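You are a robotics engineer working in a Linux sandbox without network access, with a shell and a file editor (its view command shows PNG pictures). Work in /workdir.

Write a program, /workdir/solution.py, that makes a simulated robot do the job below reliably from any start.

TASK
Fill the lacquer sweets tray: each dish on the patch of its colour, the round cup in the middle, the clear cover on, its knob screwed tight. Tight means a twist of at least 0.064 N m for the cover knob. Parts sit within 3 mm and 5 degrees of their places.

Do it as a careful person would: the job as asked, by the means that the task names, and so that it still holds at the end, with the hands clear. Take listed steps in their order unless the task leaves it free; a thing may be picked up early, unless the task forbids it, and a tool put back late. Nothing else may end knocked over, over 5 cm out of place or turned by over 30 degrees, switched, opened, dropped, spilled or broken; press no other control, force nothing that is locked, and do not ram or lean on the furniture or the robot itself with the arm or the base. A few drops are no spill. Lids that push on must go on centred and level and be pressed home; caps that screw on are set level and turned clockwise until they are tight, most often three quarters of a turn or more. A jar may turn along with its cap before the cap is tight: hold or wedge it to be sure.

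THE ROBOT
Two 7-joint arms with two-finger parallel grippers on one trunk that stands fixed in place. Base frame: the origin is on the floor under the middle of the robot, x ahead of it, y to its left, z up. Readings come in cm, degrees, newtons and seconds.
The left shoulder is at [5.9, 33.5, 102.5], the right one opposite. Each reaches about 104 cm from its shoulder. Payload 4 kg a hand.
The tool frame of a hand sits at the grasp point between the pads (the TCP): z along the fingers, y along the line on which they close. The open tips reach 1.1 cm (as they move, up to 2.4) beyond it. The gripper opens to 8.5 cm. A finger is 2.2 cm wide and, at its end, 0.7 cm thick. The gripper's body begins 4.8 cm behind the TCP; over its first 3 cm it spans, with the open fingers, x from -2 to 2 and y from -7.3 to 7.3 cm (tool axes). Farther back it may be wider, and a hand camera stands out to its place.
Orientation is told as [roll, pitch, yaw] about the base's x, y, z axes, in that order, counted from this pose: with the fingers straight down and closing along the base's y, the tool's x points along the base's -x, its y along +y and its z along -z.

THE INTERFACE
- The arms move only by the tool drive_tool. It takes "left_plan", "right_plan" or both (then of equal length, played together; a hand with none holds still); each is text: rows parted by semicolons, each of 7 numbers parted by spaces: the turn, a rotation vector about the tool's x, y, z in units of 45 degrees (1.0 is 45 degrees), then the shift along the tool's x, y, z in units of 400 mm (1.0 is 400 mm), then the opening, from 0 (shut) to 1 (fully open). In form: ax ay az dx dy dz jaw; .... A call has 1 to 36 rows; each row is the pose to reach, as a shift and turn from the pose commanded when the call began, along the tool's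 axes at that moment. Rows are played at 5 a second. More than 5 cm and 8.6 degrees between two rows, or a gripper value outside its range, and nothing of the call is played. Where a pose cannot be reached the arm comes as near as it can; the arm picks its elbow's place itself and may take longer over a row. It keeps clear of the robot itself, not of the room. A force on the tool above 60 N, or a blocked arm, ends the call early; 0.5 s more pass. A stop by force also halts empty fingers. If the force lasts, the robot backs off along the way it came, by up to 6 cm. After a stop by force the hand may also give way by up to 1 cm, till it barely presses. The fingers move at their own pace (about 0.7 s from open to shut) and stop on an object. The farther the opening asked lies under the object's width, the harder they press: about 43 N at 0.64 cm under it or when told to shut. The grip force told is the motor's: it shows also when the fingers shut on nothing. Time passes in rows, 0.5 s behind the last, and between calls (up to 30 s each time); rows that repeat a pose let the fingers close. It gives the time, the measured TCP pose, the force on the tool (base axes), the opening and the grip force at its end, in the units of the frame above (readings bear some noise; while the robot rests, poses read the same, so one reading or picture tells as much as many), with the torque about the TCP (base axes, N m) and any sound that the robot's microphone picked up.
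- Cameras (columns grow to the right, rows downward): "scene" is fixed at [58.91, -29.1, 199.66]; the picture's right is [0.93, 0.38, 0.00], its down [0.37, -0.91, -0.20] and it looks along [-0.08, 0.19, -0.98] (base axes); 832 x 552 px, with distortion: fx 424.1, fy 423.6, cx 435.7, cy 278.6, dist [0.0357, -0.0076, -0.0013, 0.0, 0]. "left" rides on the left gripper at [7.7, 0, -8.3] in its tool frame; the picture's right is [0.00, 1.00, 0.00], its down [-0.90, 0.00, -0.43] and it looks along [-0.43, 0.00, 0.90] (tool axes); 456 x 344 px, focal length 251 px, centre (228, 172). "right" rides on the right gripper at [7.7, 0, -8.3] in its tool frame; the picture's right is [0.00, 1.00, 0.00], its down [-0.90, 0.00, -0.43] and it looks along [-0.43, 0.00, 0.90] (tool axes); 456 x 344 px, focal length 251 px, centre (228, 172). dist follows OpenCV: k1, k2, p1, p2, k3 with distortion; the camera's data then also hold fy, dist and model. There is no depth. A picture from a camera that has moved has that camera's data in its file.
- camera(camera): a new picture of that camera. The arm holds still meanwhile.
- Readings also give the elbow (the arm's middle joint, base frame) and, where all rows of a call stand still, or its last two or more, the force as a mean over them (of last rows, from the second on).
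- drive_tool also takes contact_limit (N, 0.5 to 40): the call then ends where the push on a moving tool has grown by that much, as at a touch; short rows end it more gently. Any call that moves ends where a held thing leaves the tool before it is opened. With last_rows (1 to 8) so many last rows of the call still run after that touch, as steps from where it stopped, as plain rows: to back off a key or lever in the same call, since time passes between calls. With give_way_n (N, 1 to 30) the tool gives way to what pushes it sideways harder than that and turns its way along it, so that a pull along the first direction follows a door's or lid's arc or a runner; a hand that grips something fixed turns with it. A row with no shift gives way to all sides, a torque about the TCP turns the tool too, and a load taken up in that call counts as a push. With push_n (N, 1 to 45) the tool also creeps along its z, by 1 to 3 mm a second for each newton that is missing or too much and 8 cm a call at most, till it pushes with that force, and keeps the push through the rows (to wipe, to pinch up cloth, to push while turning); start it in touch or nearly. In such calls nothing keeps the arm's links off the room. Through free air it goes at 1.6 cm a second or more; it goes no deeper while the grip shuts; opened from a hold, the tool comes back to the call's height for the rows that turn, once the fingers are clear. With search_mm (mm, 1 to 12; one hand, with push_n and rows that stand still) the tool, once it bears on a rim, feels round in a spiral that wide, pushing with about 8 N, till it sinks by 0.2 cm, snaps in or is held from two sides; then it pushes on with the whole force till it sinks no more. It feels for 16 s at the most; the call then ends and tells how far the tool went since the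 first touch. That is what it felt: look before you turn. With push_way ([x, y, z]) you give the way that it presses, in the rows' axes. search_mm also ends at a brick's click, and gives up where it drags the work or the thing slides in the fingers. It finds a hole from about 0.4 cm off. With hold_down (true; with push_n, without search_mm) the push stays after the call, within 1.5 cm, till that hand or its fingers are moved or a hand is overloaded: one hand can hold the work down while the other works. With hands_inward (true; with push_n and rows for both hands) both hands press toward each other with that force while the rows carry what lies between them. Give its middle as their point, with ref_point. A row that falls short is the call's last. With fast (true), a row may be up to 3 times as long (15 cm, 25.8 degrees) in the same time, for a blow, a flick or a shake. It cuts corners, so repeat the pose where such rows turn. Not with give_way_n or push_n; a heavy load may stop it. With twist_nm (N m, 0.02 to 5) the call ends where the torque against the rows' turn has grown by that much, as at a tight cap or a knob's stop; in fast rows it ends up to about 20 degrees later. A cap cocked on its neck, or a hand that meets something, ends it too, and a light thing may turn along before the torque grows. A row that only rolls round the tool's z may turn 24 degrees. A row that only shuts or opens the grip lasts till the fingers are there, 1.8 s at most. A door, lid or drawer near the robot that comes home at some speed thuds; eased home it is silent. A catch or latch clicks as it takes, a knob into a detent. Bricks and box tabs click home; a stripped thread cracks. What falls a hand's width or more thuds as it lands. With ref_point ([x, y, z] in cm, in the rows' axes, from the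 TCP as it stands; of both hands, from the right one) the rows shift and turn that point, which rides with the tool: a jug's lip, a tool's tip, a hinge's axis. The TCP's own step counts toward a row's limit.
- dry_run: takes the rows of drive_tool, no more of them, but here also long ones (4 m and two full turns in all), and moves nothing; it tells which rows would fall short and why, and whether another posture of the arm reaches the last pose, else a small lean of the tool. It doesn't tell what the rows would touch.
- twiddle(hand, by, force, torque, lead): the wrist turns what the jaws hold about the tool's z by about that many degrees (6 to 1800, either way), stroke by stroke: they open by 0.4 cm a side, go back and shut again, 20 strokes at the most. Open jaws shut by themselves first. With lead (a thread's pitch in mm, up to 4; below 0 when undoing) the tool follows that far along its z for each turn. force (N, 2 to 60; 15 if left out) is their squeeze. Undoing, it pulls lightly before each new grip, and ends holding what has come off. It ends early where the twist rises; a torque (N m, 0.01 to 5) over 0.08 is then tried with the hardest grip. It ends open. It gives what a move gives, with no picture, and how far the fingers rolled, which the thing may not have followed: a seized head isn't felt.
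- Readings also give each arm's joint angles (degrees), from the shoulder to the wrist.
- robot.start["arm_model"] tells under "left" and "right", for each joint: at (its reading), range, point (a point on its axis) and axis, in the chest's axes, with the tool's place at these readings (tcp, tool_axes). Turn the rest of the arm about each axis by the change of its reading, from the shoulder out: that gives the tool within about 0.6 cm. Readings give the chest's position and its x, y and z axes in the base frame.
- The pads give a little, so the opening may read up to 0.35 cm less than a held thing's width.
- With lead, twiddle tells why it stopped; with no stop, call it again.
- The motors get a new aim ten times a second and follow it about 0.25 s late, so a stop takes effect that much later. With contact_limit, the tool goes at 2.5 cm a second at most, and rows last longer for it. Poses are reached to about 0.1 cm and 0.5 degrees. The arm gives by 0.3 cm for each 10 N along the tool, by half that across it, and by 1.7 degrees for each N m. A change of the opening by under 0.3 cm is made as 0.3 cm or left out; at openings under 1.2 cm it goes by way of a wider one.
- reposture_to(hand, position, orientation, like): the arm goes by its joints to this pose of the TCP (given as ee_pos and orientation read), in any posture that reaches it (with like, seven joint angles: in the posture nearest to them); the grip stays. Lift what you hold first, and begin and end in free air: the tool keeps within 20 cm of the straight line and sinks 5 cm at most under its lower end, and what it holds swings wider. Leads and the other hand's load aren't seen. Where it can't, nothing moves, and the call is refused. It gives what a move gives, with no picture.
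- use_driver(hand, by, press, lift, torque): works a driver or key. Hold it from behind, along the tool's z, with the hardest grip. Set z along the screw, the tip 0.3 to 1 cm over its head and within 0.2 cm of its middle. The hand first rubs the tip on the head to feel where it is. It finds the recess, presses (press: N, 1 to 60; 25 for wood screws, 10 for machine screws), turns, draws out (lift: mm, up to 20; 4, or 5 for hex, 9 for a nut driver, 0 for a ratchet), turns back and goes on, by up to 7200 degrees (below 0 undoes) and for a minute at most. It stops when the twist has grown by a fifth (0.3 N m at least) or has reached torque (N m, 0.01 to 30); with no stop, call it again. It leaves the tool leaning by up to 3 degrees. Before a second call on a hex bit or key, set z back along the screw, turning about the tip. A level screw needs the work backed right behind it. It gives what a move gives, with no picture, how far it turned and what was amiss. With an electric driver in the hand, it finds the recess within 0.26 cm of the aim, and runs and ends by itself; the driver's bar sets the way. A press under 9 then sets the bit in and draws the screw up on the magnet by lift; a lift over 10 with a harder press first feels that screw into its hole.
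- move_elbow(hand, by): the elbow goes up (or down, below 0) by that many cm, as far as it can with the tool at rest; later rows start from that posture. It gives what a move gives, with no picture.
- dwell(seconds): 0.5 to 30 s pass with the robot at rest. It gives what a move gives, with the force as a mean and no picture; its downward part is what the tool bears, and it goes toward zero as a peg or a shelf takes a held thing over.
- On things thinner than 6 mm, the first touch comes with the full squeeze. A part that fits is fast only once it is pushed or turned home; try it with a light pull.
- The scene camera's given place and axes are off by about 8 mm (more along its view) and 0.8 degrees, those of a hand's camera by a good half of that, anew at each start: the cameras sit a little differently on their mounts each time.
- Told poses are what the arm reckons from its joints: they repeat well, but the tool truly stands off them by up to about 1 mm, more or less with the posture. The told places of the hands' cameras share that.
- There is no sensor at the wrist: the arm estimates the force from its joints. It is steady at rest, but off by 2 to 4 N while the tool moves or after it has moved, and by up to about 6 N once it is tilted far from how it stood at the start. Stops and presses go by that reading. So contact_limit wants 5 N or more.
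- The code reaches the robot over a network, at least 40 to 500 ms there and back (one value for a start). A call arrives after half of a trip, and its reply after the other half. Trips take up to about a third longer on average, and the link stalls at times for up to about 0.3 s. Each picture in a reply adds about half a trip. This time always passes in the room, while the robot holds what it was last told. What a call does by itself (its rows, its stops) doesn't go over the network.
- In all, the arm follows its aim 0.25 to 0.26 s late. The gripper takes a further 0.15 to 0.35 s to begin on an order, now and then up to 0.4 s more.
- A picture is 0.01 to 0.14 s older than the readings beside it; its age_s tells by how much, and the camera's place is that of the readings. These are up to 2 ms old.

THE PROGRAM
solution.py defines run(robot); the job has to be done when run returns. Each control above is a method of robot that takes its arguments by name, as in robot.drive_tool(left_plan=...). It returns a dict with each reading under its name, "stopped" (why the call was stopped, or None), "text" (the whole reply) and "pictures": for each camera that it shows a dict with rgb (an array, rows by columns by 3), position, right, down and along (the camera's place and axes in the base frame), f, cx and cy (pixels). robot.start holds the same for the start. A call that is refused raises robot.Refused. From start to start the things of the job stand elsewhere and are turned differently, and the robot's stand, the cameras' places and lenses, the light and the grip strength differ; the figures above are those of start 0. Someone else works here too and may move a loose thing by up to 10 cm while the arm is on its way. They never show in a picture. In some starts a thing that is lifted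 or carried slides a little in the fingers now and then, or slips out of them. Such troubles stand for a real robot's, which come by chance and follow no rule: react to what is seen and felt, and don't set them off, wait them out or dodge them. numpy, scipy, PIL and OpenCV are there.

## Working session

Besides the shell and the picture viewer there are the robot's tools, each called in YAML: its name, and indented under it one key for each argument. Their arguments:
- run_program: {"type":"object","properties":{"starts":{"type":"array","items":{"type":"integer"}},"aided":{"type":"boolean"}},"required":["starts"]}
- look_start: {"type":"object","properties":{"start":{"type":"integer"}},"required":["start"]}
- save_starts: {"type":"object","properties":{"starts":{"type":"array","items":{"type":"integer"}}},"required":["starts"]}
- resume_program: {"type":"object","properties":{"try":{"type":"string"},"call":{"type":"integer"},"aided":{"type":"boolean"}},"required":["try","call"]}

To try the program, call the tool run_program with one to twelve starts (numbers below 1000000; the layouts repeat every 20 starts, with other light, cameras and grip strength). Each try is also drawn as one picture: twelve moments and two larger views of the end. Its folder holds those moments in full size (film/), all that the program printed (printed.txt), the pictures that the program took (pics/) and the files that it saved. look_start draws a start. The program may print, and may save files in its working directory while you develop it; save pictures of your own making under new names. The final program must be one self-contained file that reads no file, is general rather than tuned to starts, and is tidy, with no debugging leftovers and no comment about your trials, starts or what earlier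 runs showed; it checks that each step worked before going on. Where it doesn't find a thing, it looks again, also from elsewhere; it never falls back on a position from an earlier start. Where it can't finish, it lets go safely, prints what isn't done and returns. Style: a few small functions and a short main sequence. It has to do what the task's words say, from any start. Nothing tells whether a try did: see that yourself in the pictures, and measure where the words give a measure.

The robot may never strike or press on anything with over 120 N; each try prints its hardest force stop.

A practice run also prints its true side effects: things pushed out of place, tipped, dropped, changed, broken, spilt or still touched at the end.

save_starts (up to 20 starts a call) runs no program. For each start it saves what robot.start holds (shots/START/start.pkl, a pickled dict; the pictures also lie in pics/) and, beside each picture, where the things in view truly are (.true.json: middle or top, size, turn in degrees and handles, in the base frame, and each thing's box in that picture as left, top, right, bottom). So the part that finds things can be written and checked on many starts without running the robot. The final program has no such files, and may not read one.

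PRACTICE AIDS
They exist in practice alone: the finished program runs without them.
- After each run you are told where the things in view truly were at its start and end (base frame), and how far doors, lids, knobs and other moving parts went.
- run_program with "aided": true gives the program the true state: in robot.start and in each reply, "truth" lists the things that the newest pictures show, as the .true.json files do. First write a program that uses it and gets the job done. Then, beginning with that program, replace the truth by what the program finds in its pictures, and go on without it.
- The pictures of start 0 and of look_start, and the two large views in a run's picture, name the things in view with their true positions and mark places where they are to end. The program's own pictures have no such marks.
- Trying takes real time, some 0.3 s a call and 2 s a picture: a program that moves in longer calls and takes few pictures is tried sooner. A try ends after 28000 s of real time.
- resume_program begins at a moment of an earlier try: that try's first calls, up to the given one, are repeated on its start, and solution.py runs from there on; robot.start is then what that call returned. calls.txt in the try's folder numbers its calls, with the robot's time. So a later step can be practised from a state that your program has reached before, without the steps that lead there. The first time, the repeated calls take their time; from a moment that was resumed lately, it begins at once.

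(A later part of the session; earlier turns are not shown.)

```bash
cd /workdir && ls && python rep.py 019 2>&1 | head -200
```

```text
b1.py
b2.py
b3.py
build.sh
clean.py
col.py
dev.py
ex1.py
ex2.py
ex3.py
ex3b.py
ex4.py
hm.py
lib0.py
m2.py
m3.py
m4.py
m5.npy
m5b.npy
meas.py
mkresume.py
pics
rep.py
runs
sheet.py
shots
solution.py
src
src_014
start0
t1.py
t10.py
t11.py
t12.py
t13.py
t14.py
t15.py
t16.py
t17.py
t18.py
t2.py
t3.py
t4.py
t5.py
t6.py
t7.py
t8.py
t9.py
tune.py
v
== 019_start26 ['cpu 29.403759736 calls 346 looks 61']
   343 !! Done: the tray is filled and covered, and the knob bore a twist of 0.29 N m.
   set_on 0.02 0.00 0.01 0.02 0.06 0.00 0.02 0.05 0.04
   strokes 0.00 -0.03 0.01 0.01 0.03 0.04 0.36 0.29
   finds []
   holds []
   stops []
   ['< review True red(0.01,0.01,0.00 y0.7 t0.0) yel(-0.16,-0.01,0.00 y0.0 t0.0) gre(-0.01,-0.04,0.00 y-0.1 t0.0) pin(0.02,-0.06,0.00 y0.4 t0.0) blu(-0.03,-0.08,0.00 y-0.3 t0.0) pur(0.01,-0.00,0.00 y0.2 t0.0) cup(0.03,0.04,0.00 y-0.0 t0.0) cov(-0.13,-0.05,0.00 y-0.0 t0.0)']
== 019_start28 ['cpu 25.901302816 calls 294 looks 56']
   290 !! Done: the tray is filled and covered, and the knob bore a twist of 0.21 N m.
   set_on 0.02 0.02 0.04 0.01 0.02 0.03 0.01 0.02 0.01
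   strokes -0.03 0.04 0.01 0.01 0.02 0.01 0.47 0.21
   finds []
   holds []
   stops []
   ['< review True red(0.01,-0.00,0.00 y-0.3 t0.0) yel(0.02,0.05,0.00 y0.1 t0.0) gre(0.00,-0.04,0.00 y0.3 t0.0) pin(-0.05,0.03,0.00 y0.2 t0.0) blu(0.01,0.05,0.00 y0.1 t0.0) pur(0.01,0.05,0.00 y-0.3 t0.0) cup(0.10,0.08,0.00 y0.0 t0.0) cov(0.12,-0.02,0.00 y0.0 t0.0)']
== 019_start31 ['cpu 35.941363065000004 calls 302 looks 57']
   41 !! Trouble: the purple dish slipped out of the fingers
   300 !! Done: the tray is filled and covered, and the knob bore a twist of 0.37 N m.
   set_on 0.00 0.03 0.06 0.06 0.04 0.04 0.01 0.17 0.02
   strokes 0.05 -0.18 -0.13 -0.08 0.10 0.01 0.09 0.46 0.37
   finds ['42:purple dish']
   holds ['72:(0.02,-0.00,-3.61 y90.3 t0.2) -> (0.33,0.02,-3.73 y86.8 t0.2)', '93:(-0.04,-0.00,-3.66 y90.0 t0.2) -> (0.41,-0.00,-3.98 y86.4 t0.2)']
   stops ['41:stopped in row 2 (right hand): the held thing left the tool; the commanded pose ']
   ['< review True red(-0.03,0.00,0.00 y0.3 t0.0) yel(-0.01,0.05,0.00 y-0.0 t0.0) gre(0.03,0.02,0.00 y0.1 t0.0) pin(-0.05,0.03,0.00 y0.6 t0.0) blu(-0.01,0.08,0.00 y0.5 t0.0) pur(-0.04,0.02,0.00 y0.0 t0.0) cup(0.03,-0.07,0.00 y0.0 t0.0) cov(0.10,0.18,0.00 y0.0 t0.0)']
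== 019_start40 ['cpu 29.484922777 calls 318 looks 59']
   62 !! Trouble: the fingers missed the green dish
   155 !! Trouble: the yellow dish slipped out of the fingers
   314 !! Done: the tray is filled and covered, and the knob bore a twist of 0.31 N m.
   set_on 0.10 0.04 0.03 0.03 0.03 0.02 0.03 0.07 0.07
   strokes 0.02 0.02 0.02 0.00 0.01 0.02 0.44 0.31
   finds ['63:green dish', '156:yellow dish']
   holds ['46:(-0.03,-0.03,-3.57 y90.1 t0.0) -> (0.30,-0.00,-3.75 y87.7 t0.0)', '75:(-0.01,-0.02,-3.58 y-90.2 t0.1) -> (-0.39,-0.01,-4.07 y-93.5 t0.1)', '78:(-0.39,-0.01,-4.07 y-93.5 t0.1) -> (-0.41,-0.00,-4.46 y-93.8 t0.1)', '168:(-0.03,0.02,-3.62 y-90.1 t0.1) -> (-0.26,0.03,-3.62 y-92.7 t0.1)']
   stops ['155:stopped in row 13 (left hand): the held thing left the tool; the commanded pose ']
   ['< review True red(-0.02,-0.10,0.00 y-0.4 t0.0) yel(0.03,-0.11,0.00 y-0.5 t0.0) gre(0.01,-0.10,0.00 y0.2 t0.0) pin(0.00,0.04,0.00 y0.8 t0.0) blu(-0.02,0.06,0.00 y0.3 t0.0) pur(-0.14,0.05,0.00 y1.2 t0.0) cup(0.03,-0.06,0.00 y-0.0 t0.0) cov(0.12,0.01,0.00 y-0.0 t0.0)']
== 019_start42 ['cpu 29.374391587 calls 307 looks 59']
   61 !! Trouble: the green dish slipped out of the fingers
   94 !! Trouble: the pink dish slipped out of the fingers
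   305 !! Done: the tray is filled and covered, and the knob bore a twist of 0.36 N m.
   set_on 0.00 0.01 0.05 0.09 0.01 0.04 0.01 0.17 0.00
   strokes 0.00 -0.01 0.00 0.00 -0.01 0.01 0.43 0.36
   finds ['62:green dish', '95:pink dish']
   holds ['128:(0.02,-0.06,-3.59 y-90.0 t0.1) -> (0.30,-0.03,-3.72 y-87.7 t0.1)']
   stops ['61:stopped in row 11 (right hand): the held thing left the tool; the commanded pose', '94:stopped in row 6 (left hand): the held thing left the tool; the commanded pose i']
   ['< review True red(0.02,-0.08,0.00 y-0.1 t0.0) yel(0.02,-0.04,0.00 y-0.2 t0.0) gre(0.01,0.05,0.00 y0.0 t0.0) pin(-0.01,0.06,0.00 y-0.2 t0.0) blu(-0.03,0.01,0.00 y0.4 t0.0) pur(-0.01,0.06,0.00 y-0.2 t0.0) cup(0.11,-0.00,0.00 y0.0 t0.0) cov(0.04,0.17,0.00 y0.0 t0.0)']
== 019_start43 ['cpu 29.900692805 calls 299 looks 55']
   296 !! Done: the tray is filled and covered, and the knob bore a twist of 0.30 N m.
   set_on 0.01 0.04 0.01 0.01 0.03 0.00 0.02 0.03 0.01
   strokes -0.01 0.03 0.03 0.03 0.01 0.02 0.30 0.38
   finds []
   holds []
   stops []
   ['< review True red(0.02,0.03,0.00 y-0.0 t0.0) yel(0.01,0.03,0.00 y0.5 t0.0) gre(0.00,-0.01,0.00 y0.4 t0.0) pin(0.02,0.02,0.00 y-0.1 t0.0) blu(-0.00,0.01,0.00 y0.2 t0.0) pur(-0.21,0.03,0.00 y-0.8 t0.0) cup(0.02,0.01,0.00 y0.0 t0.0) cov(0.14,0.00,0.00 y0.0 t0.0)']
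```

```bash
cd /workdir && cat build.sh && cat src/a_geometry.py src/b_vision.py
```

```text
#!/bin/bash
cd /workdir; cat src/[a-y]_*.py > clean.py
if [ "$1" = clean ]; then cp clean.py solution.py; else cat clean.py src/z_debug.py > solution.py; fi
python -c "exec(open('solution.py').read())" && wc -l clean.py
"""Fill the lacquer sweets tray, put its cover on and screw the knob tight.

Each hand calibrates its camera on the tray. Parts are found by fitting their outlines to the hand
cameras' pictures: before each grip, in the hand, and again after they are set down.
Lengths are in cm and angles in degrees. A pose is a 4x4 matrix; a thing's origin is under its middle.
"""
import contextlib
import itertools
from collections import namedtuple
from operator import itemgetter

import cv2
import numpy as np
from numpy.linalg import inv, norm
from scipy import ndimage
from scipy.optimize import least_squares
from scipy.spatial import cKDTree
from scipy.spatial.transform import Rotation

TABLE = 82.0        # height of the table top
FLOOR = 0.8         # the tray's floor, and the ledge that bears the cover, over the table
BOSS = 5.27         # the brass disc that bears the knob, over the cover's foot
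STUD = 6.0          # the tip of the threaded stud, over the cover's foot
MID = 5.73          # from the tray's middle to the middle of a dish
SURE = .55          # the share of a thing's edges that must agree with a close view
PATCHES = ('red', 'yellow', 'green', 'pink', 'blue', 'purple')      # anticlockwise round the tray
COLOURS = {         # hue, its spread, and chroma, with the table taken as white
    'red': (1, 12, .55), 'yellow': (46, 9, .65), 'green': (127, 28, .30), 'pink': (336, 16, .35),
    'blue': (222, 18, .48), 'purple': (268, 20, .38), 'brass': (36, 12, .30), 'date': (13, 14, .18)}


class Trouble(Exception):
    """A step cannot be done."""


# ---------------------------------------------------------------- poses

DOWN = np.diag([-1., 1, -1, 1])     # the tool's axes with the fingers straight down


def frame(shift=(0, 0, 0), turn=(0, 0, 0)):
    pose = np.eye(4)
    pose[:3, :3] = cv2.Rodrigues(np.radians(np.array(turn, float)))[0]
    pose[:3, 3] = shift
    return pose


def upright(x, y, z, yaw=0.):
    return frame((x, y, z), (0, 0, yaw))


def apply(pose, points):
    return np.asarray(points) @ pose[:3, :3].T + pose[:3, 3]


def raised(pose, height):
    return upright(0, 0, height) @ pose


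def turn_of(pose):
    return Rotation.from_matrix(pose[:3, :3]).as_rotvec(degrees=True)


def yaw_of(pose):
    return np.degrees(np.arctan2(pose[1, 0] - pose[0, 1], pose[0, 0] + pose[1, 1]))


def tilt_of(pose):
    return np.degrees(np.arccos(np.clip(pose[2, 2], -1, 1)))


def apart(pose, other):
    """The level distance between two poses."""
    return norm(pose[:2, 3] - other[:2, 3])


def wrap(angle):
    return (angle + 180) % 360 - 180


def unit(vectors):
    return vectors / norm(vectors, axis=-1, keepdims=True)


# ---------------------------------------------------------------- shapes

# Points on an outline, with the colour on their left. An edge shows only while the wall under or
# over it faces the camera by a cosine between low and high.
Edges = namedtuple('Edges', 'at along colour low high')
RIM, FOOT, PAINTED = (-1, .05), (.25, 1), (-1, 1)


def arc(radius, start=0, end=360, count=48):
    angles = np.radians(np.linspace(start, end, count + 1))
    return radius * np.c_[np.cos(angles), np.sin(angles)]


def sector(inner, outer, gap):
    """The four sides of a sixth of a ring, set in by gap from the dividing lines."""
    near, far = (30 - np.degrees(np.arcsin(gap / radius)) for radius in (inner, outer))
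    back, front = arc(outer, -far, far, 22), arc(inner, near, -near, 8)
    sides = [back, np.linspace(back[-1], front[0], 17), front, np.linspace(front[-1], back[0], 17)]
    return [side[1:-1] - (MID, 0) for side in sides]


def outline(lines, height, colour, facing, hole=False):
    lines = [line[::-1] if hole else line for line in lines]
    at = np.vstack([(line[1:] + line[:-1]) / 2 for line in lines])
    along = unit(np.vstack([np.diff(line, axis=0) for line in lines]))
    full = lambda value: np.full(len(at), value)
    return Edges(np.c_[at, full(height)], np.c_[along, full(0)], full(colour), *map(full, facing))


def join(*parts):
    return Edges(*map(np.concatenate, zip(*parts)))


def moved(edges, pose):
    return edges._replace(at=apply(pose, edges.at), along=edges.along @ pose[:3, :3].T)


def only(edges, chosen):
    return Edges(*(column[chosen] for column in edges))


def prism(points, low, high):
    return np.vstack([np.c_[points, np.full(len(points), z)] for z in np.linspace(low, high, int(high - low) + 2)])


class Thing:
    """edges: what is fitted; key: the height of the edges searched for; body: points on its surface;
    width and grip: where the pads hold it, and their tips' height over its foot;
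    seat: its place in the tray; rest: its pose in the tray, while it sits on its seat."""

    def __init__(self, name, edges, key, body, width=None, grip=None, seat=None, is_round=True):
        self.name, self.edges, self.key, self.body, self.opaque = name, edges, key, body, body
        self.width, self.grip, self.seat, self.is_round = width, grip, seat, is_round
        self.radius, self.height = norm(body[:, :2], axis=1).max(), body[:, 2].max()
        self.pose, self.rest, self.sure = None, None, SURE if self.radius > 6 else SURE + .2

    def seen_from(self, eye):
        return self.edges


def seat_of(colour):
    return upright(0, 0, FLOOR, 60 * PATCHES.index(colour)) @ upright(MID, 0, 0)


def make_dish(colour):
    outer, inner = sector(3.11, 8.55, .26), sector(3.40, 8.26, .55)
    edges = join(outline(outer, 3., colour, RIM), outline(inner, 3., colour, RIM, hole=True))
    return Thing(colour + ' dish', edges, 3., prism(np.vstack(outer)[::2] * 1.04, 0, 3.), 5.64, 1.6, seat_of(colour), False)


def make_cup():
    edges = join(outline([arc(2.88)], 4.4, 'white', RIM), outline([arc(2.57)], 4.4, 'date', FOOT),
                 outline([arc(2.57)], 4.4, 'white', (.1, 1), hole=True))
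    return Thing('cup', edges, 4.4, prism(arc(2.9, count=24), 0, 4.4), 5.8, 3.25, upright(0, 0, FLOOR))


class Knob(Thing):
    """The knob's outline is its silhouette, which serves also when it has fallen over."""
    PROFILE = ((1.1, 0), (1.1, .2), (.6, .55), (.6, 1.), (1.49, 1.45), (1.49, 2.6), (1.1, 2.9), (0, 3.05))
    LEANS = (0, 73, 90, 180)        # the ways in which it can rest

    def __init__(self):
        super().__init__('knob', None, None, prism(arc(1.5, count=12), 0, 3.), 2.95, .9)
        self.lay(0)

    def lay(self, lean):
        """Take it to lean by this much, its head toward +y and over the origin."""
        rings = apply(frame(turn=(-lean, 0, 0)), [np.c_[arc(radius, count=23), np.full(24, z - 2)] for radius, z in self.PROFILE])
        self.lean, self.is_round, self.rings = lean, lean % 180 == 0, rings - (0, 0, rings[..., 2].min())
        self.edges = self.seen_from(np.array([0, .01, 99]))
        self.key = self.edges.at[0, 2]
        return self

    def seen_from(self, eye):
        middle = self.rings.mean(axis=(0, 1))
        way = unit(eye - middle)
        plane = frame(middle, unit(np.cross((0, 0, 1), way)) * np.degrees(np.arccos(way[2])))
        local, mask = apply(inv(plane), self.rings), np.zeros((300, 300), np.uint8)
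        spots = local[..., :2] / (1 - local[..., 2:] / norm(eye - middle)) * 50 + 150
        for pair in zip(spots, spots[1:]):
            cv2.fillConvexPoly(mask, cv2.convexHull(np.vstack(pair).round().astype(np.int32)), 1)
        contour = cv2.findContours(mask, cv2.RETR_EXTERNAL, cv2.CHAIN_APPROX_NONE)[0][0][::-7, 0]
        return moved(outline([(contour - 150) / 50], 0, 'brass', PAINTED), plane)


def make_cover():
    outer, inner, disc = [arc(9.45, count=64)], [arc(9.09, count=64)], [arc(1.37)]
    edges = join(outline(outer, .55, 'brass', RIM), outline(outer, .1, 'brass', (.05, 1)),
                 outline(inner, .1, 'brass', (.05, 1), hole=True), outline(inner, .55, 'brass', RIM, hole=True),
                 outline([arc(9.41, count=96)], 3.7, 'glass', (-.35, .05)),
                 outline(disc, BOSS, 'brass', RIM), outline(disc, 4.81, 'brass', (.05, 1)))
    boss = prism(arc(1.4, count=12), 4.8, STUD)
    body = np.vstack([prism(arc(9.4), 0, 3.8), prism(arc(7, count=24), 4.7, 4.7), prism(arc(4, count=16), 5, 5), boss])
    cover = Thing('cover', edges, .3, body, 2.95, BOSS + 1.3, upright(0, 0, FLOOR))
    cover.opaque = boss[boss[:, 2] < BOSS + .2]
    return cover


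def add_knob(cover, knob):
    """From now on the knob is the cover's handle."""
    on_stud = upright(0, 0, BOSS + .2)
    head = join(outline([arc(1.52)], 2.58, 'brass', RIM), outline([arc(1.48)], 1.45, 'brass', (.05, .35)))
    cover.edges = join(only(cover.edges, cover.edges.at[:, 2] < 4), moved(head, on_stud))
    cover.opaque = apply(on_stud, knob.body)
    cover.body = np.vstack([cover.body, cover.opaque])
    cover.height = cover.body[:, 2].max()


def tray_edges(dishes):
    """The tray's outline, its bare patches, and the rims of the dishes that are in it."""
    parts = [outline([arc(9.68, count=96)], .75, 'black', (-.4, .15)), outline([arc(9., count=96)], 1.93, 'black', (-1, -.6)),
             outline([arc(9.68, count=96)], .05, 'black', (.45, 1))]
    for colour, dish in zip(PATCHES, dishes):
        patch = outline(sector(3.96, 7.8, .77), .05, colour, PAINTED)
        parts.append(moved(patch, dish.seat) if dish.rest is None else moved(dish.edges, dish.rest))
    return join(*parts)


def make_tray(dishes):
    return Thing('tray', tray_edges(dishes), FLOOR, prism(arc(9.5), 0, 2.), is_round=False)


# ---------------------------------------------------------------- seeing

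FLAT = (9, 9, 0, 0, 0, 90)          # how freely a fit may shift and turn a thing that stands on a known level
HELD = (9, 9, 1.5, .3, .3, 90)      # ... one that may have slid between the pads
LOOSE = (9, 9, 1.5, 15, 15, 90)     # ... and one that may lie anyhow


def tip_length(width):
    """How far the finger tips reach beyond the TCP at this opening."""
    return np.sqrt(5.71 ** 2 - (width / 2 - .49) ** 2) - 3.25


def finger_hulls(width):
    pad = [(1.1, 0, 0), (1.1, .8, 0), (1.1, 1.4, 2), (1.1, 0, 4), (1.1, 1.6, 4)]
    link = [(1.5, 1, 3.6), (1.5, 3, 4.6), (2, 4.5, 7.2), (2, -.5, 7), (1.5, 0, 4)]
    return [np.array([(front * x, side * (width / 2 + y), z - tip_length(width)) for x, y, z in part for front in (-1, 1)])
            for part in (pad, link) for side in (-1, 1)]


def sample(image, spots):
    spots = spots.astype(np.float32)
    return cv2.remap(image, spots[..., 0], spots[..., 1], cv2.INTER_LINEAR)


class View:
    """A picture from a hand's camera, white-balanced on the table."""

    def __init__(self, picture, hand):
        rgb = cv2.GaussianBlur(picture['rgb'].astype(np.float32), (0, 0), .6)
        bright = rgb.max(axis=2)
        pale = (rgb.min(axis=2) > .7 * bright) & (bright > .5 * np.percentile(bright, 95))
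        self.rgb = rgb / (np.median(rgb[pale], axis=0) if pale.any() else np.float32(160))
        self.hue, saturation, self.value = cv2.split(cv2.cvtColor(self.rgb, cv2.COLOR_RGB2HSV))
        self.chroma = saturation * self.value
        self.focal, self.centre = picture['f'], np.array([picture['cx'], picture['cy']]) - .5
        self.tool, self.eye, self.width, self.layers = hand.pose, hand.pose @ hand.camera, hand.width, {}

    def project(self, points):
        local = (points - self.eye[:3, 3]) @ self.eye[:3, :3]
        return local[..., :2] / np.maximum(local[..., 2:], .5) * self.focal + self.centre

    def likeness(self, colour):
        """How strongly each pixel shows a colour: about 1 on it, 0 off it."""
        if colour not in self.layers:
            if colour == 'black':
                layer = np.clip(1.5 - 1.6 * self.value - 2 * self.chroma, 0, 1)
            elif colour == 'glass':
                layer = np.clip(2.2 - 2 * self.value - 6 * self.chroma, 0, 1.2)
            elif colour == 'white':
                layer = np.clip(self.value - 2 * self.chroma, 0, 1.5) ** 3
            else:
                hue, spread, chroma = COLOURS[colour]
                strength = self.chroma / chroma
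                layer = np.exp(-(wrap(self.hue - hue) / spread) ** 2) * np.clip(np.minimum(strength, 3.2 - 1.2 * strength), 0, 1.2)
            self.layers[colour] = layer.astype(np.float32)
        return self.layers[colour]

    def cover_heights(self, things):
        """For each pixel, the height under which the fingers or these things may hide what is there."""
        heights = np.zeros(self.value.shape, np.float32)
        hulls = sorted((apply(thing.pose, thing.opaque) for thing in things), key=lambda hull: hull[:, 2].max())
        tops = [hull[:, 2].max() - .4 for hull in hulls] + [999] * 4
        for hull, top in zip(hulls + [apply(self.tool, hull) for hull in finger_hulls(self.width)], tops):
            cv2.fillConvexPoly(heights, cv2.convexHull(self.project(hull).round().astype(np.int32)), float(top))
        heights[[0, -1]] = heights[:, [0, -1]] = 999
        return cv2.dilate(heights, np.ones((7, 7)))


def shows(edges, view, heights):
    """Which of these edges (in the base frame) face the camera, and which of those are in plain sight."""
    facing = (np.cross(edges.along, (0, 0, 1)) * unit(view.eye[:3, 3] - edges.at)).sum(axis=1)
    facing = (facing >= edges.low) & (facing <= edges.high)
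    column, row = np.clip(view.project(edges.at).round(), 0, np.array(heights.shape[::-1]) - 1).astype(int).T
    return facing, facing & (edges.at[:, 2] > heights[row, column])


def match(edges, view, reach):
    """Search reach pixels across each edge for its step in colour: the spots, their normals, and which were found."""
    spots = view.project(edges.at)
    normals = unit(view.project(edges.at + .01 * edges.along) - spots)[:, ::-1] * (-1, 1)
    steps = np.arange(-int(2 * reach) - 4, int(2 * reach) + 5) / 2
    scan = spots[:, None] + normals[:, None] * steps[:, None]
    rgb, like = sample(view.rgb, scan), np.zeros(scan.shape[:2], np.float32)
    for colour in np.unique(edges.colour):
        like[edges.colour == colour] = sample(view.likeness(colour), scan[edges.colour == colour])
    slope = norm(rgb[:, 5:-1] - rgb[:, 1:-5], axis=2)
    before, here, after = slope[:, :-2], slope[:, 1:-1], slope[:, 2:]
    inside, outside, steps = like[:, 1:-7], like[:, 7:-1], steps[4:-4]
    good = (here >= before) & (here > after) & (here > .04) & (inside > 1.25 * outside + .08)
    merit = good * np.sqrt(here * np.abs(inside - outside)) * np.exp(-(steps / reach) ** 2)
    best = np.arange(len(spots)), merit.argmax(axis=1)
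    between = .25 * (before - after)[best] / np.minimum((before - 2 * here + after)[best], -1e-6)
    return spots + normals * (steps[best[1]] + np.clip(between, -.5, .5))[:, None], normals, good[best]


def fit(view, thing, start, heights, freedom=FLAT, reach=.5):
    """Fit a thing's edges to a view from a pose within reach cm: the pose, and the share of edges that agree."""
    freedom = np.array(freedom, float) * (1, 1, 1, 1, 1, not thing.is_round)
    free, change = np.flatnonzero(freedom), np.zeros(6)
    posed = lambda change: start @ frame(change[:3], change[3:])
    pixels = view.focal / norm(start[:3, 3] - view.eye[:3, 3])
    for radius in np.geomspace(max(reach * pixels, 2.), 2., 7):
        edges = thing.seen_from(apply(inv(posed(change)), view.eye[:3, 3]))
        facing, seen = shows(moved(edges, posed(change)), view, heights)
        if seen.sum() < max(15, .25 * facing.sum()):
            return start, 0.
        edges = only(edges, seen)
        spots, normals, found = match(moved(edges, posed(change)), view, radius)
        misses = lambda change: ((view.project(apply(posed(change), edges.at)) - spots) * normals).sum(axis=1)
        slopes = np.array([misses(change + .01 * np.eye(6)[k]) - misses(change) for k in free]).T / .01
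        for _ in range(3):
            weighted = slopes.T * found / (1 + (misses(change) / (.25 * radius)) ** 2)
            stiffness = 2. / freedom[free] ** 2
            change[free] -= np.linalg.solve(weighted @ slopes + np.diag(stiffness), weighted @ misses(change) + stiffness * change[free])
    agree = found & (np.abs(misses(change)) < max(.9, .07 * pixels))
    groups = [agree[edges.colour == colour] for colour in np.unique(edges.colour)]
    shares = [max(group.mean(), .03) for group in groups if len(group) >= 8] or [.03]
    return posed(change), np.exp(np.mean(np.log(shares))) * min(1, seen.sum() / facing.sum() + .4)


def guesses(view, thing, level, count=4, cell=.2):
    """The likeliest poses of a thing standing on a level: its outline matched against the view seen from above."""
    middle = view.eye[:3, 3] + view.eye[:3, 2] * (level - view.eye[2, 3]) / view.eye[2, 2]
    span = np.arange(-1, 1, cell / (view.eye[2, 3] - level)) * (view.eye[2, 3] - level)
    grid = np.stack(np.meshgrid(middle[0] + span, middle[1] + span, [level + thing.key], indexing='ij'), -1)[:, :, 0]
    edges = only(thing.edges, np.abs(thing.edges.at[:, 2] - thing.key) < .3)
    layers = {colour: cv2.GaussianBlur(sample(view.likeness(colour), view.project(grid)), (0, 0), .7) for colour in set(edges.colour)}
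    half, peaks = int(thing.radius / cell) + 6, []
    for yaw in np.arange(0, 360, 360 if thing.is_round else 8):
        turned, response = moved(edges, upright(0, 0, 0, yaw)), 0
        for colour, layer in layers.items():
            part, kernel = only(turned, turned.colour == colour), np.zeros((2 * half + 1,) * 2, np.float32)
            for offset, weight in ((.12, 1), (-.3, -1)):
                spots = (part.at + offset * np.cross((0, 0, 1), part.along))[:, :2] / cell + half
                np.add.at(kernel, tuple(spots.round().astype(int).T), weight)
            response = response + cv2.filter2D(layer, -1, kernel, borderType=cv2.BORDER_CONSTANT)
        tops = np.argwhere((response == cv2.dilate(response, np.ones((9, 9)))) & (response > max(.5 * response.max(), 3)))
        peaks += [(response[i, j], *grid[i, j, :2], yaw) for i, j in tops]
    chosen = []
    for _, x, y, yaw in sorted(peaks, reverse=True)[:200]:
        if all(np.hypot(x - a, y - b) > .8 or abs(wrap(yaw - c)) > 20 for a, b, c in chosen):
            chosen.append((x, y, yaw))
    return [upright(x, y, level, yaw) for x, y, yaw in chosen[:count]]
```

```bash
cd /workdir && cat src/c_hand.py src/d_table.py src/e_travel.py
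```

```text
# ---------------------------------------------------------------- the hands

SLACK = 1.0         # how much wider than a thing the fingers open


def between(start, goal, turn=None, step=2.5):
    """Poses a row apart from start to goal, turning about the vertical by turn, or else the short way."""
    turn = wrap(yaw_of(goal) - yaw_of(start)) if turn is None else turn
    lean, shift = turn_of(goal @ upright(0, 0, 0, -turn) @ inv(start)), goal[:3, 3] - start[:3, 3]
    count = 1 + int(max(norm(shift) / step, (abs(turn) + norm(lean)) / 7.5))
    axes = frame(turn=turn_of(start))
    return [frame(start[:3, 3] + share * shift, share * lean) @ axes @ upright(0, 0, 0, share * turn)
            for share in np.arange(1, count + 1) / count]


def hand_points(width):
    """Points on the underside of a hand: fingers, body and camera."""
    fingers = [(x, side * (width / 2 + y), z - tip_length(width))
               for x in (-1, 1) for side in (-1, 1) for y, z in ((.4, 0), (1., 1.2), (1.4, 3))]
    body = [(x, y, 4.8) for x in (-2, 2) for y in np.linspace(-7.3, 7.3, 7)]
    camera = [(x, y, 6.5) for x in (-10, -7.5, -5, 4) for y in np.linspace(-4.5, 4.5, 5)]
    return np.array(fingers + body + camera)


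class Hand:
    """One arm. Its pose has z up, y along the jaws and the camera toward -x; aim is the pose last commanded."""

    def __init__(self, robot, side):
        self.robot, self.side, self.sign = robot, side, 1 if side == 'left' else -1
        self.shoulder = frame(np.add(robot.start['chest position'], robot.start['arm_model'][side]['point'][1]))
        self.read(robot.start)
        picture, eye = robot.start['pictures'][side], np.eye(4)
        eye[:3] = np.transpose([picture[key] for key in ('right', 'down', 'along', 'position')])
        self.camera = inv(self.pose) @ frame(eye[:3, 3], turn_of(eye))
        self.aim, self.opening, self.load, self.hold = self.pose, 8.5, None, None

    def read(self, reply):
        axes = Rotation.from_euler('xyz', reply[self.side + '_orientation'], degrees=True)
        self.pose = frame(reply[self.side + '_ee_pos'], axes.as_rotvec(degrees=True))
        self.width, self.squeeze, self.stopped = reply[self.side + '_width'], reply[self.side + '_grasp_force'], reply['stopped']
        self.twist = reply[self.side + '_wrist_torque'][2]
        roughly = 170 - reply[self.side + '_joint angles'][6]
        self.wound = roughly + wrap(self.winding(self.pose) - roughly)

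    def bearing(self, pose):
        x, y = pose[:2, 3] - self.shoulder[:2, 3]
        return np.degrees(np.arctan2(y, x))

    def winding(self, pose):
        """How far the wrist is wound at a pose; its joint allows 0 to 360 degrees."""
        return self.sign * (yaw_of(pose) - self.bearing(pose)) % 360

    def station(self, x, y, z, wound):
        """The nearest level pose in reach, with the wrist wound so far."""
        way = np.array([x, y]) - self.shoulder[:2, 3]
        spot = upright(*(self.shoulder[:2, 3] + unit(way) * min(norm(way), np.interp(z, (92, 104, 112), (70.4, 64, 57)))), z)
        return spot @ upright(0, 0, 0, self.bearing(spot) + self.sign * wound)

    def play(self, rows, **guards):
        """Play rows of (turn, shift) in the hand's axes, and notice if the load is gone."""
        plan = ';'.join(' '.join(f'{value:.5f}' for value in (*(DOWN[:3, :3] @ turn / 45), *(DOWN[:3, :3] @ shift / 40), self.opening / 8.5))
                        for turn, shift in rows)
        try:
            self.read(self.robot.drive_tool(**{self.side + '_plan': plan}, **guards))
        except self.robot.Refused as refusal:
            raise Trouble(f'a move was refused: {refusal}')
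        self.aim = self.aim @ frame(*rows[-1][::-1])
        error = inv(self.aim) @ self.pose
        trust = 1 if self.stopped or norm(error[:3, 3]) > .25 or norm(turn_of(error)) > 1.5 else .25
        self.aim = self.aim @ frame(trust * error[:3, 3], trust * turn_of(error))
        if self.load:
            self.load.pose = self.pose @ self.hold
            if self.squeeze < 6:
                lost, self.load = self.load, None
                raise Trouble(f'the {lost.name} slipped out of the fingers')

    def follow(self, path, **guards):
        for first in range(0, len(path), 20):
            steps = [inv(self.aim) @ pose for pose in path[first:first + 20]]
            self.play([(turn_of(step), step[:3, 3]) for step in steps], **guards)
            if self.stopped:
                break

    def move(self, goal, step=2., **guards):
        self.follow(between(self.aim, goal, step=step), **guards)

    def rise(self, height):
        self.move(self.aim @ upright(0, 0, height))

    def roll(self, angle, pace=24., wait=0, **guards):
        """Turn clockwise about the fingers' axis; gives how far it went."""
        before, shares = self.wound, np.linspace(0, 1, int(abs(angle) / pace) + 2)[1:]
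        self.play([((0, 0, -angle * share), (0, 0, 0)) for share in np.r_[np.zeros(wait), shares]], **guards)
        return self.sign * (before - self.wound)

    def set_jaws(self, opening):
        self.opening = opening
        self.play([((0, 0, 0), (0, 0, 0))])

    def grip(self, thing):
        self.set_jaws(thing.width - .9)
        if self.squeeze < 10 or abs(self.width - thing.width) > .45:
            self.set_jaws(thing.width + SLACK)
            raise Trouble(f'the fingers missed the {thing.name}')
        self.load, self.hold = thing, inv(self.pose) @ thing.pose

    def release(self):
        thing, self.load = self.load, None
        self.set_jaws(thing.width + SLACK)


# ---------------------------------------------------------------- the table

class Table:
    """The hands, the things of the job, and the space that anything else on the table may fill."""

    def __init__(self, robot):
        self.robot, self.hands = robot, [Hand(robot, 'left'), Hand(robot, 'right')]
        self.dishes = [make_dish(colour) for colour in PATCHES]
        self.tray, self.cup, self.cover, self.knob = make_tray(self.dishes), make_cup(), make_cover(), Knob()
        self.things = [self.tray, *self.dishes, self.cup, self.cover, self.knob]
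        self.cells = np.moveaxis(np.mgrid[10:100, -80:80, TABLE:TABLE + 22], 0, -1)
        self.solid, self.mapped = np.ones(self.cells.shape[:3], bool), False

    def others(self, *left_out):
        return [thing for thing in self.things if thing.pose is not None and thing not in left_out]

    def carve(self, view):
        """Whatever lies between the camera and bare table is empty."""
        bare = (view.value > .62) & (view.chroma < .13) & (view.cover_heights(self.others()) == 0)
        spots = view.project(self.cells).reshape(len(self.cells), -1, 2)
        self.solid &= sample(cv2.erode(bare.astype(np.float32), np.ones((3, 3))), spots).reshape(self.solid.shape) < .9

    def top(self):
        """Which cells lie on the table top."""
        labels = ndimage.label(~self.solid[..., 0])[0]
        bare = np.argwhere(labels == np.bincount(labels[labels > 0]).argmax())
        inside = cv2.fillConvexPoly(np.zeros(labels.shape, np.uint8), cv2.convexHull(bare[:, ::-1].astype(np.int32)), 1)
        return inside > 0

    def obstacles(self, *left_out):
        """A search tree over everything that stands on the table."""
        clouds = [apply(thing.pose, thing.body) for thing in self.others(*left_out)]
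        if self.mapped:
            standing = np.logical_and.accumulate(self.solid, axis=2) & ndimage.binary_erosion(self.top(), iterations=2)[..., None]
            clouds.append(self.cells[ndimage.binary_dilation(standing, np.ones((3, 3, 1)))])
        return cKDTree(np.vstack(clouds + [np.zeros((1, 3))]))

    def clear_under(self, thing):
        """A thing of the job explains the cells that it stands on."""
        cloud = cKDTree(apply(thing.pose, np.vstack([thing.body * share for share in np.linspace(0, 1, 8)]))[:, :2])
        self.solid[cloud.query(self.cells[:, :, 0, :2])[0] < 1.5] = False

    def look(self, hand):
        picture = self.robot.camera(camera=hand.side)['pictures'][hand.side]
        view = View(picture, hand)
        if self.mapped:
            self.carve(view)
        return view

    def level_at(self, thing, pose):
        in_tray = thing is not self.tray and self.tray.pose is not None and apart(pose, self.tray.pose) < 8
        return TABLE + FLOOR * in_tray

    def hiding(self, view, thing):
        """What may hide this thing in a view. The tray hides nothing that stands in it."""
        return view.cover_heights(self.others(thing, self.tray))

    def refit(self, view, thing, start, heights):
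        """The best pose near start: standing on the level there or, if that fits far better, lying anyhow."""
        standing = upright(*start[:2, 3], self.level_at(thing, start), yaw_of(start))
        pose, score = fit(view, thing, standing, heights, reach=.8)
        if score < .8 and thing not in (self.tray, self.knob) and thing.pose is not None and apart(start, thing.pose) < 15:
            loose, loose_score = fit(view, thing, start, heights, LOOSE, .8)
            if loose_score > max(score + .2, SURE) and loose[2, 3] > TABLE - .3:
                return loose, loose_score
        return pose, score

    def search(self, view, thing):
        """The best pose and its score: near the last pose, else on the table, else on top of something."""
        self.tray.edges, heights = tray_edges(self.dishes), self.hiding(view, thing)
        best = (None, 0.) if thing.pose is None else self.refit(view, thing, thing.pose, heights)
        for level in (TABLE,) if thing.pose is None else (TABLE, TABLE + 2.5):
            if best[1] < thing.sure:
                best = max([best] + [self.refit(view, thing, guess, heights) for guess in guesses(view, thing, level)], key=itemgetter(1))
        return best

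    def spot(self, view, thing, enough=SURE):
        """Take a thing's pose from a view, if it shows there; gives its score, or 0."""
        if thing is self.knob:
            thing.lay(max(thing.LEANS, key=lambda lean: self.search(view, thing.lay(lean))[1]))
        pose, score = self.search(view, thing)
        if score < enough:
            return 0.
        self.put(thing, pose)
        return score

    def seated(self, view, thing):
        """Whether a view shows a thing on its seat in the tray; if so, that is noted."""
        seat = self.tray.pose @ thing.seat
        pose, score = self.refit(view, thing, seat, self.hiding(view, thing))
        off = inv(seat) @ pose
        if score < SURE - .05 or norm(off[:3, 3]) > .28 or tilt_of(off) > 2.5 or abs(yaw_of(off)) > 4:
            return False
        thing.pose, thing.rest = pose, thing.seat @ off
        return True

    def put(self, thing, pose):
        thing.pose = pose
        if thing is self.tray:
            for part in self.things:
                if part.rest is not None:
                    part.pose = pose @ part.rest


# ---------------------------------------------------------------- getting about

def routes(hand, goal, height):
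    """Level ways to a goal, no lower than height, that differ in where the wrist is turned."""
    wound = hand.wound + wrap(hand.winding(goal) - hand.wound)
    wound = wound if -3 < wound < 363 else hand.winding(goal)
    start, end = (np.r_[pose[:2, 3], max(pose[2, 3], height)] for pose in (hand.pose, goal))
    for via in (end, start, (start + end) / 2, (start + end) / 2 - (8, 0, 0), (start + end) / 2 - (16, 0, 0)):
        stops = [(*start, hand.wound), (*via, hand.wound), (*via, wound), (*end, wound)]
        poses = [hand.station(*stop) for stop in stops]
        turns = np.diff([hand.bearing(pose) + hand.sign * stop[3] for pose, stop in zip(poses, stops)])
        yield poses[:1] + [pose for leg in zip(poses, poses[1:], turns) for pose in between(*leg)]


def travel(table, hand, goal):
    """Go to a pose in free air by the lowest way that keeps clear of everything."""
    other = table.hands[hand.side == 'left']
    if apart(hand.pose, goal) > 3 and apart(goal, parking(hand)) > 3:
        park(table, other)
    points = hand_points(max(hand.width, hand.opening))
    if hand.load:
        points = np.vstack([points, apply(hand.hold, hand.load.body[hand.load.body[:, 2] < .1])])
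    obstacles = table.obstacles(hand.load)
    room = lambda path: obstacles.query([apply(pose, points) for pose in path], distance_upper_bound=1.3)[0].min()
    heights = TABLE - points[:, 2].min() + np.r_[4:8:.5, 8:19:2]
    paths = (path for height in heights for path in routes(hand, goal, height))
    path = next((path for path in paths if room(path) > 1.2), None) or next(routes(hand, goal, heights[-1]))
    if path[0][2, 3] > hand.pose[2, 3] + .2:
        hand.move(path[0])
    hand.follow(between(hand.aim, path[0]) + path[1:])
    if hand.stopped or apart(hand.pose, path[-1]) > 1.5:
        raise Trouble(f'the {hand.side} hand did not get through')
    if norm(hand.pose[:3, 3] - goal[:3, 3]) > .3:
        hand.move(goal, contact_limit=10)


def parking(hand):
    return hand.station(40, 44 * hand.sign, 108, 15)


def park(table, hand):
    if norm(hand.pose[:3, 3] - parking(hand)[:3, 3]) > 3:
        travel(table, hand, parking(hand))


def nearest_hand(table, *poses):
    return min(table.hands, key=lambda hand: max(apart(hand.shoulder, pose) for pose in poses))


def reaches(hand, pose):
    return apart(hand.shoulder, pose) < 70.4


def sweep(table, stops=((45, 22, 20), (52, 25, 100), (58, 25, 180), (52, 45, 150), (40, 44, 15), (32, 8, 20))):
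    """Views of the table from many sides."""
    for hand in table.hands:
        for x, y, wound in stops:
            travel(table, hand, hand.station(x, y * hand.sign, 106, wound))
            yield table.look(hand)


def overhead(table, thing):
    """Views from above the place where a thing was last."""
    if thing.pose is not None:
        hand = min(table.hands, key=lambda hand: apart(hand.pose, thing.pose) + 99 * (not reaches(hand, thing.pose)) - 50 * bool(hand.load))
        for height, turn in ((99, 0), (104, 0), (100, 120), (100, 120)):
            travel(table, hand, hand.station(*thing.pose[:2, 3], height, 5 + (np.clip(hand.wound - 5, 0, 349) + turn) % 350))
            yield table.look(hand)


def find(table, thing):
    """Look for a thing where it was last, then all over the table, till it is seen for sure or no view is left."""
    best = 0.
    for view in itertools.chain(overhead(table, thing), sweep(table)):
        best = table.spot(view, thing, max(best, SURE - .1)) or best
        if best >= thing.sure:
            break
    if not best:
        raise Trouble(f'the {thing.name} was not found')


def review(table, *things):
    """Look whether these things sit on their seats in the tray."""
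    for view in overhead(table, table.tray):
        if table.spot(view, table.tray, SURE - .1):
            things = [thing for thing in things if not table.seated(view, thing)]
            if not things:
                return True
    for thing in things:
        thing.rest = None
    return False


def calibrate(table, hand):
    """Find how the hand's camera truly sits, from views of the tray all round; gives the views, or None."""
    tray, views, sights = table.tray, [], []
    for shift, wound in (((-3, 5, 19), 10), ((0, -5, 12), 10), ((-4, 0, 12), 100), ((0, 5, 12), 190), ((0, -5, 19), 190)):
        travel(table, hand, hand.station(*tray.pose[:3, 3] + shift, wound))
        views.append(view := table.look(hand))
        if table.spot(view, tray, .25):
            heights = table.hiding(view, tray)
            pose, score = fit(view, tray, tray.pose, heights, LOOSE)
            points = tray.edges.at[shows(moved(tray.edges, pose), view, heights)[1]]
            sights += [(view, points, view.project(apply(pose, points)))] * int(score > SURE)

    def misses(guess):
        for view in views:
            view.eye = view.tool @ hand.camera @ frame(guess[:3], guess[3:6])
        pose = tray.pose @ upright(*guess[6:8], 0, guess[8])
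        return np.concatenate([(view.project(apply(pose, points)) - spots).ravel() for view, points, spots in sights] + [guess[:6]])

    result = least_squares(misses, np.zeros(9))
    if len(sights) < 4 or np.std(misses(result.x)) > .6:
        return None
    hand.camera = hand.camera @ frame(result.x[:3], result.x[3:6])
    table.put(tray, tray.pose @ upright(*result.x[6:8], 0, result.x[8]))
    return views


def survey(table):
    """Calibrate both cameras, find the things of the job, and map what else stands on the table."""
    first = [View(table.robot.start['pictures'][hand.side], hand) for hand in table.hands]
    if not any(table.spot(view, table.tray, .4) for view in first):
        find(table, table.tray)
    views, round_tray = [], []
    for hand, view in zip(table.hands, first):
        for _ in range(3):
            if seen := calibrate(table, hand):
                break
            find(table, table.tray)
        else:
            raise Trouble(f'the {hand.side} camera could not be calibrated')
        view.eye = view.tool @ hand.camera
        travel(table, hand, hand.station(54, 24 * hand.sign, 104, 130))
        views += [view, table.look(hand)]
        park(table, hand)
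        views.append(table.look(hand))
        round_tray += seen
    for thing in table.things[1:]:
        pose, score = max((table.search(view, thing) for view in views), key=itemgetter(1))
        thing.pose = pose if score > .4 else None
    for view in views + round_tray:
        table.carve(view)
    for thing in table.others():
        table.clear_under(thing)
    table.mapped = True
    for thing in table.things:
        if thing.pose is None:
            find(table, thing)
            table.clear_under(thing)
```

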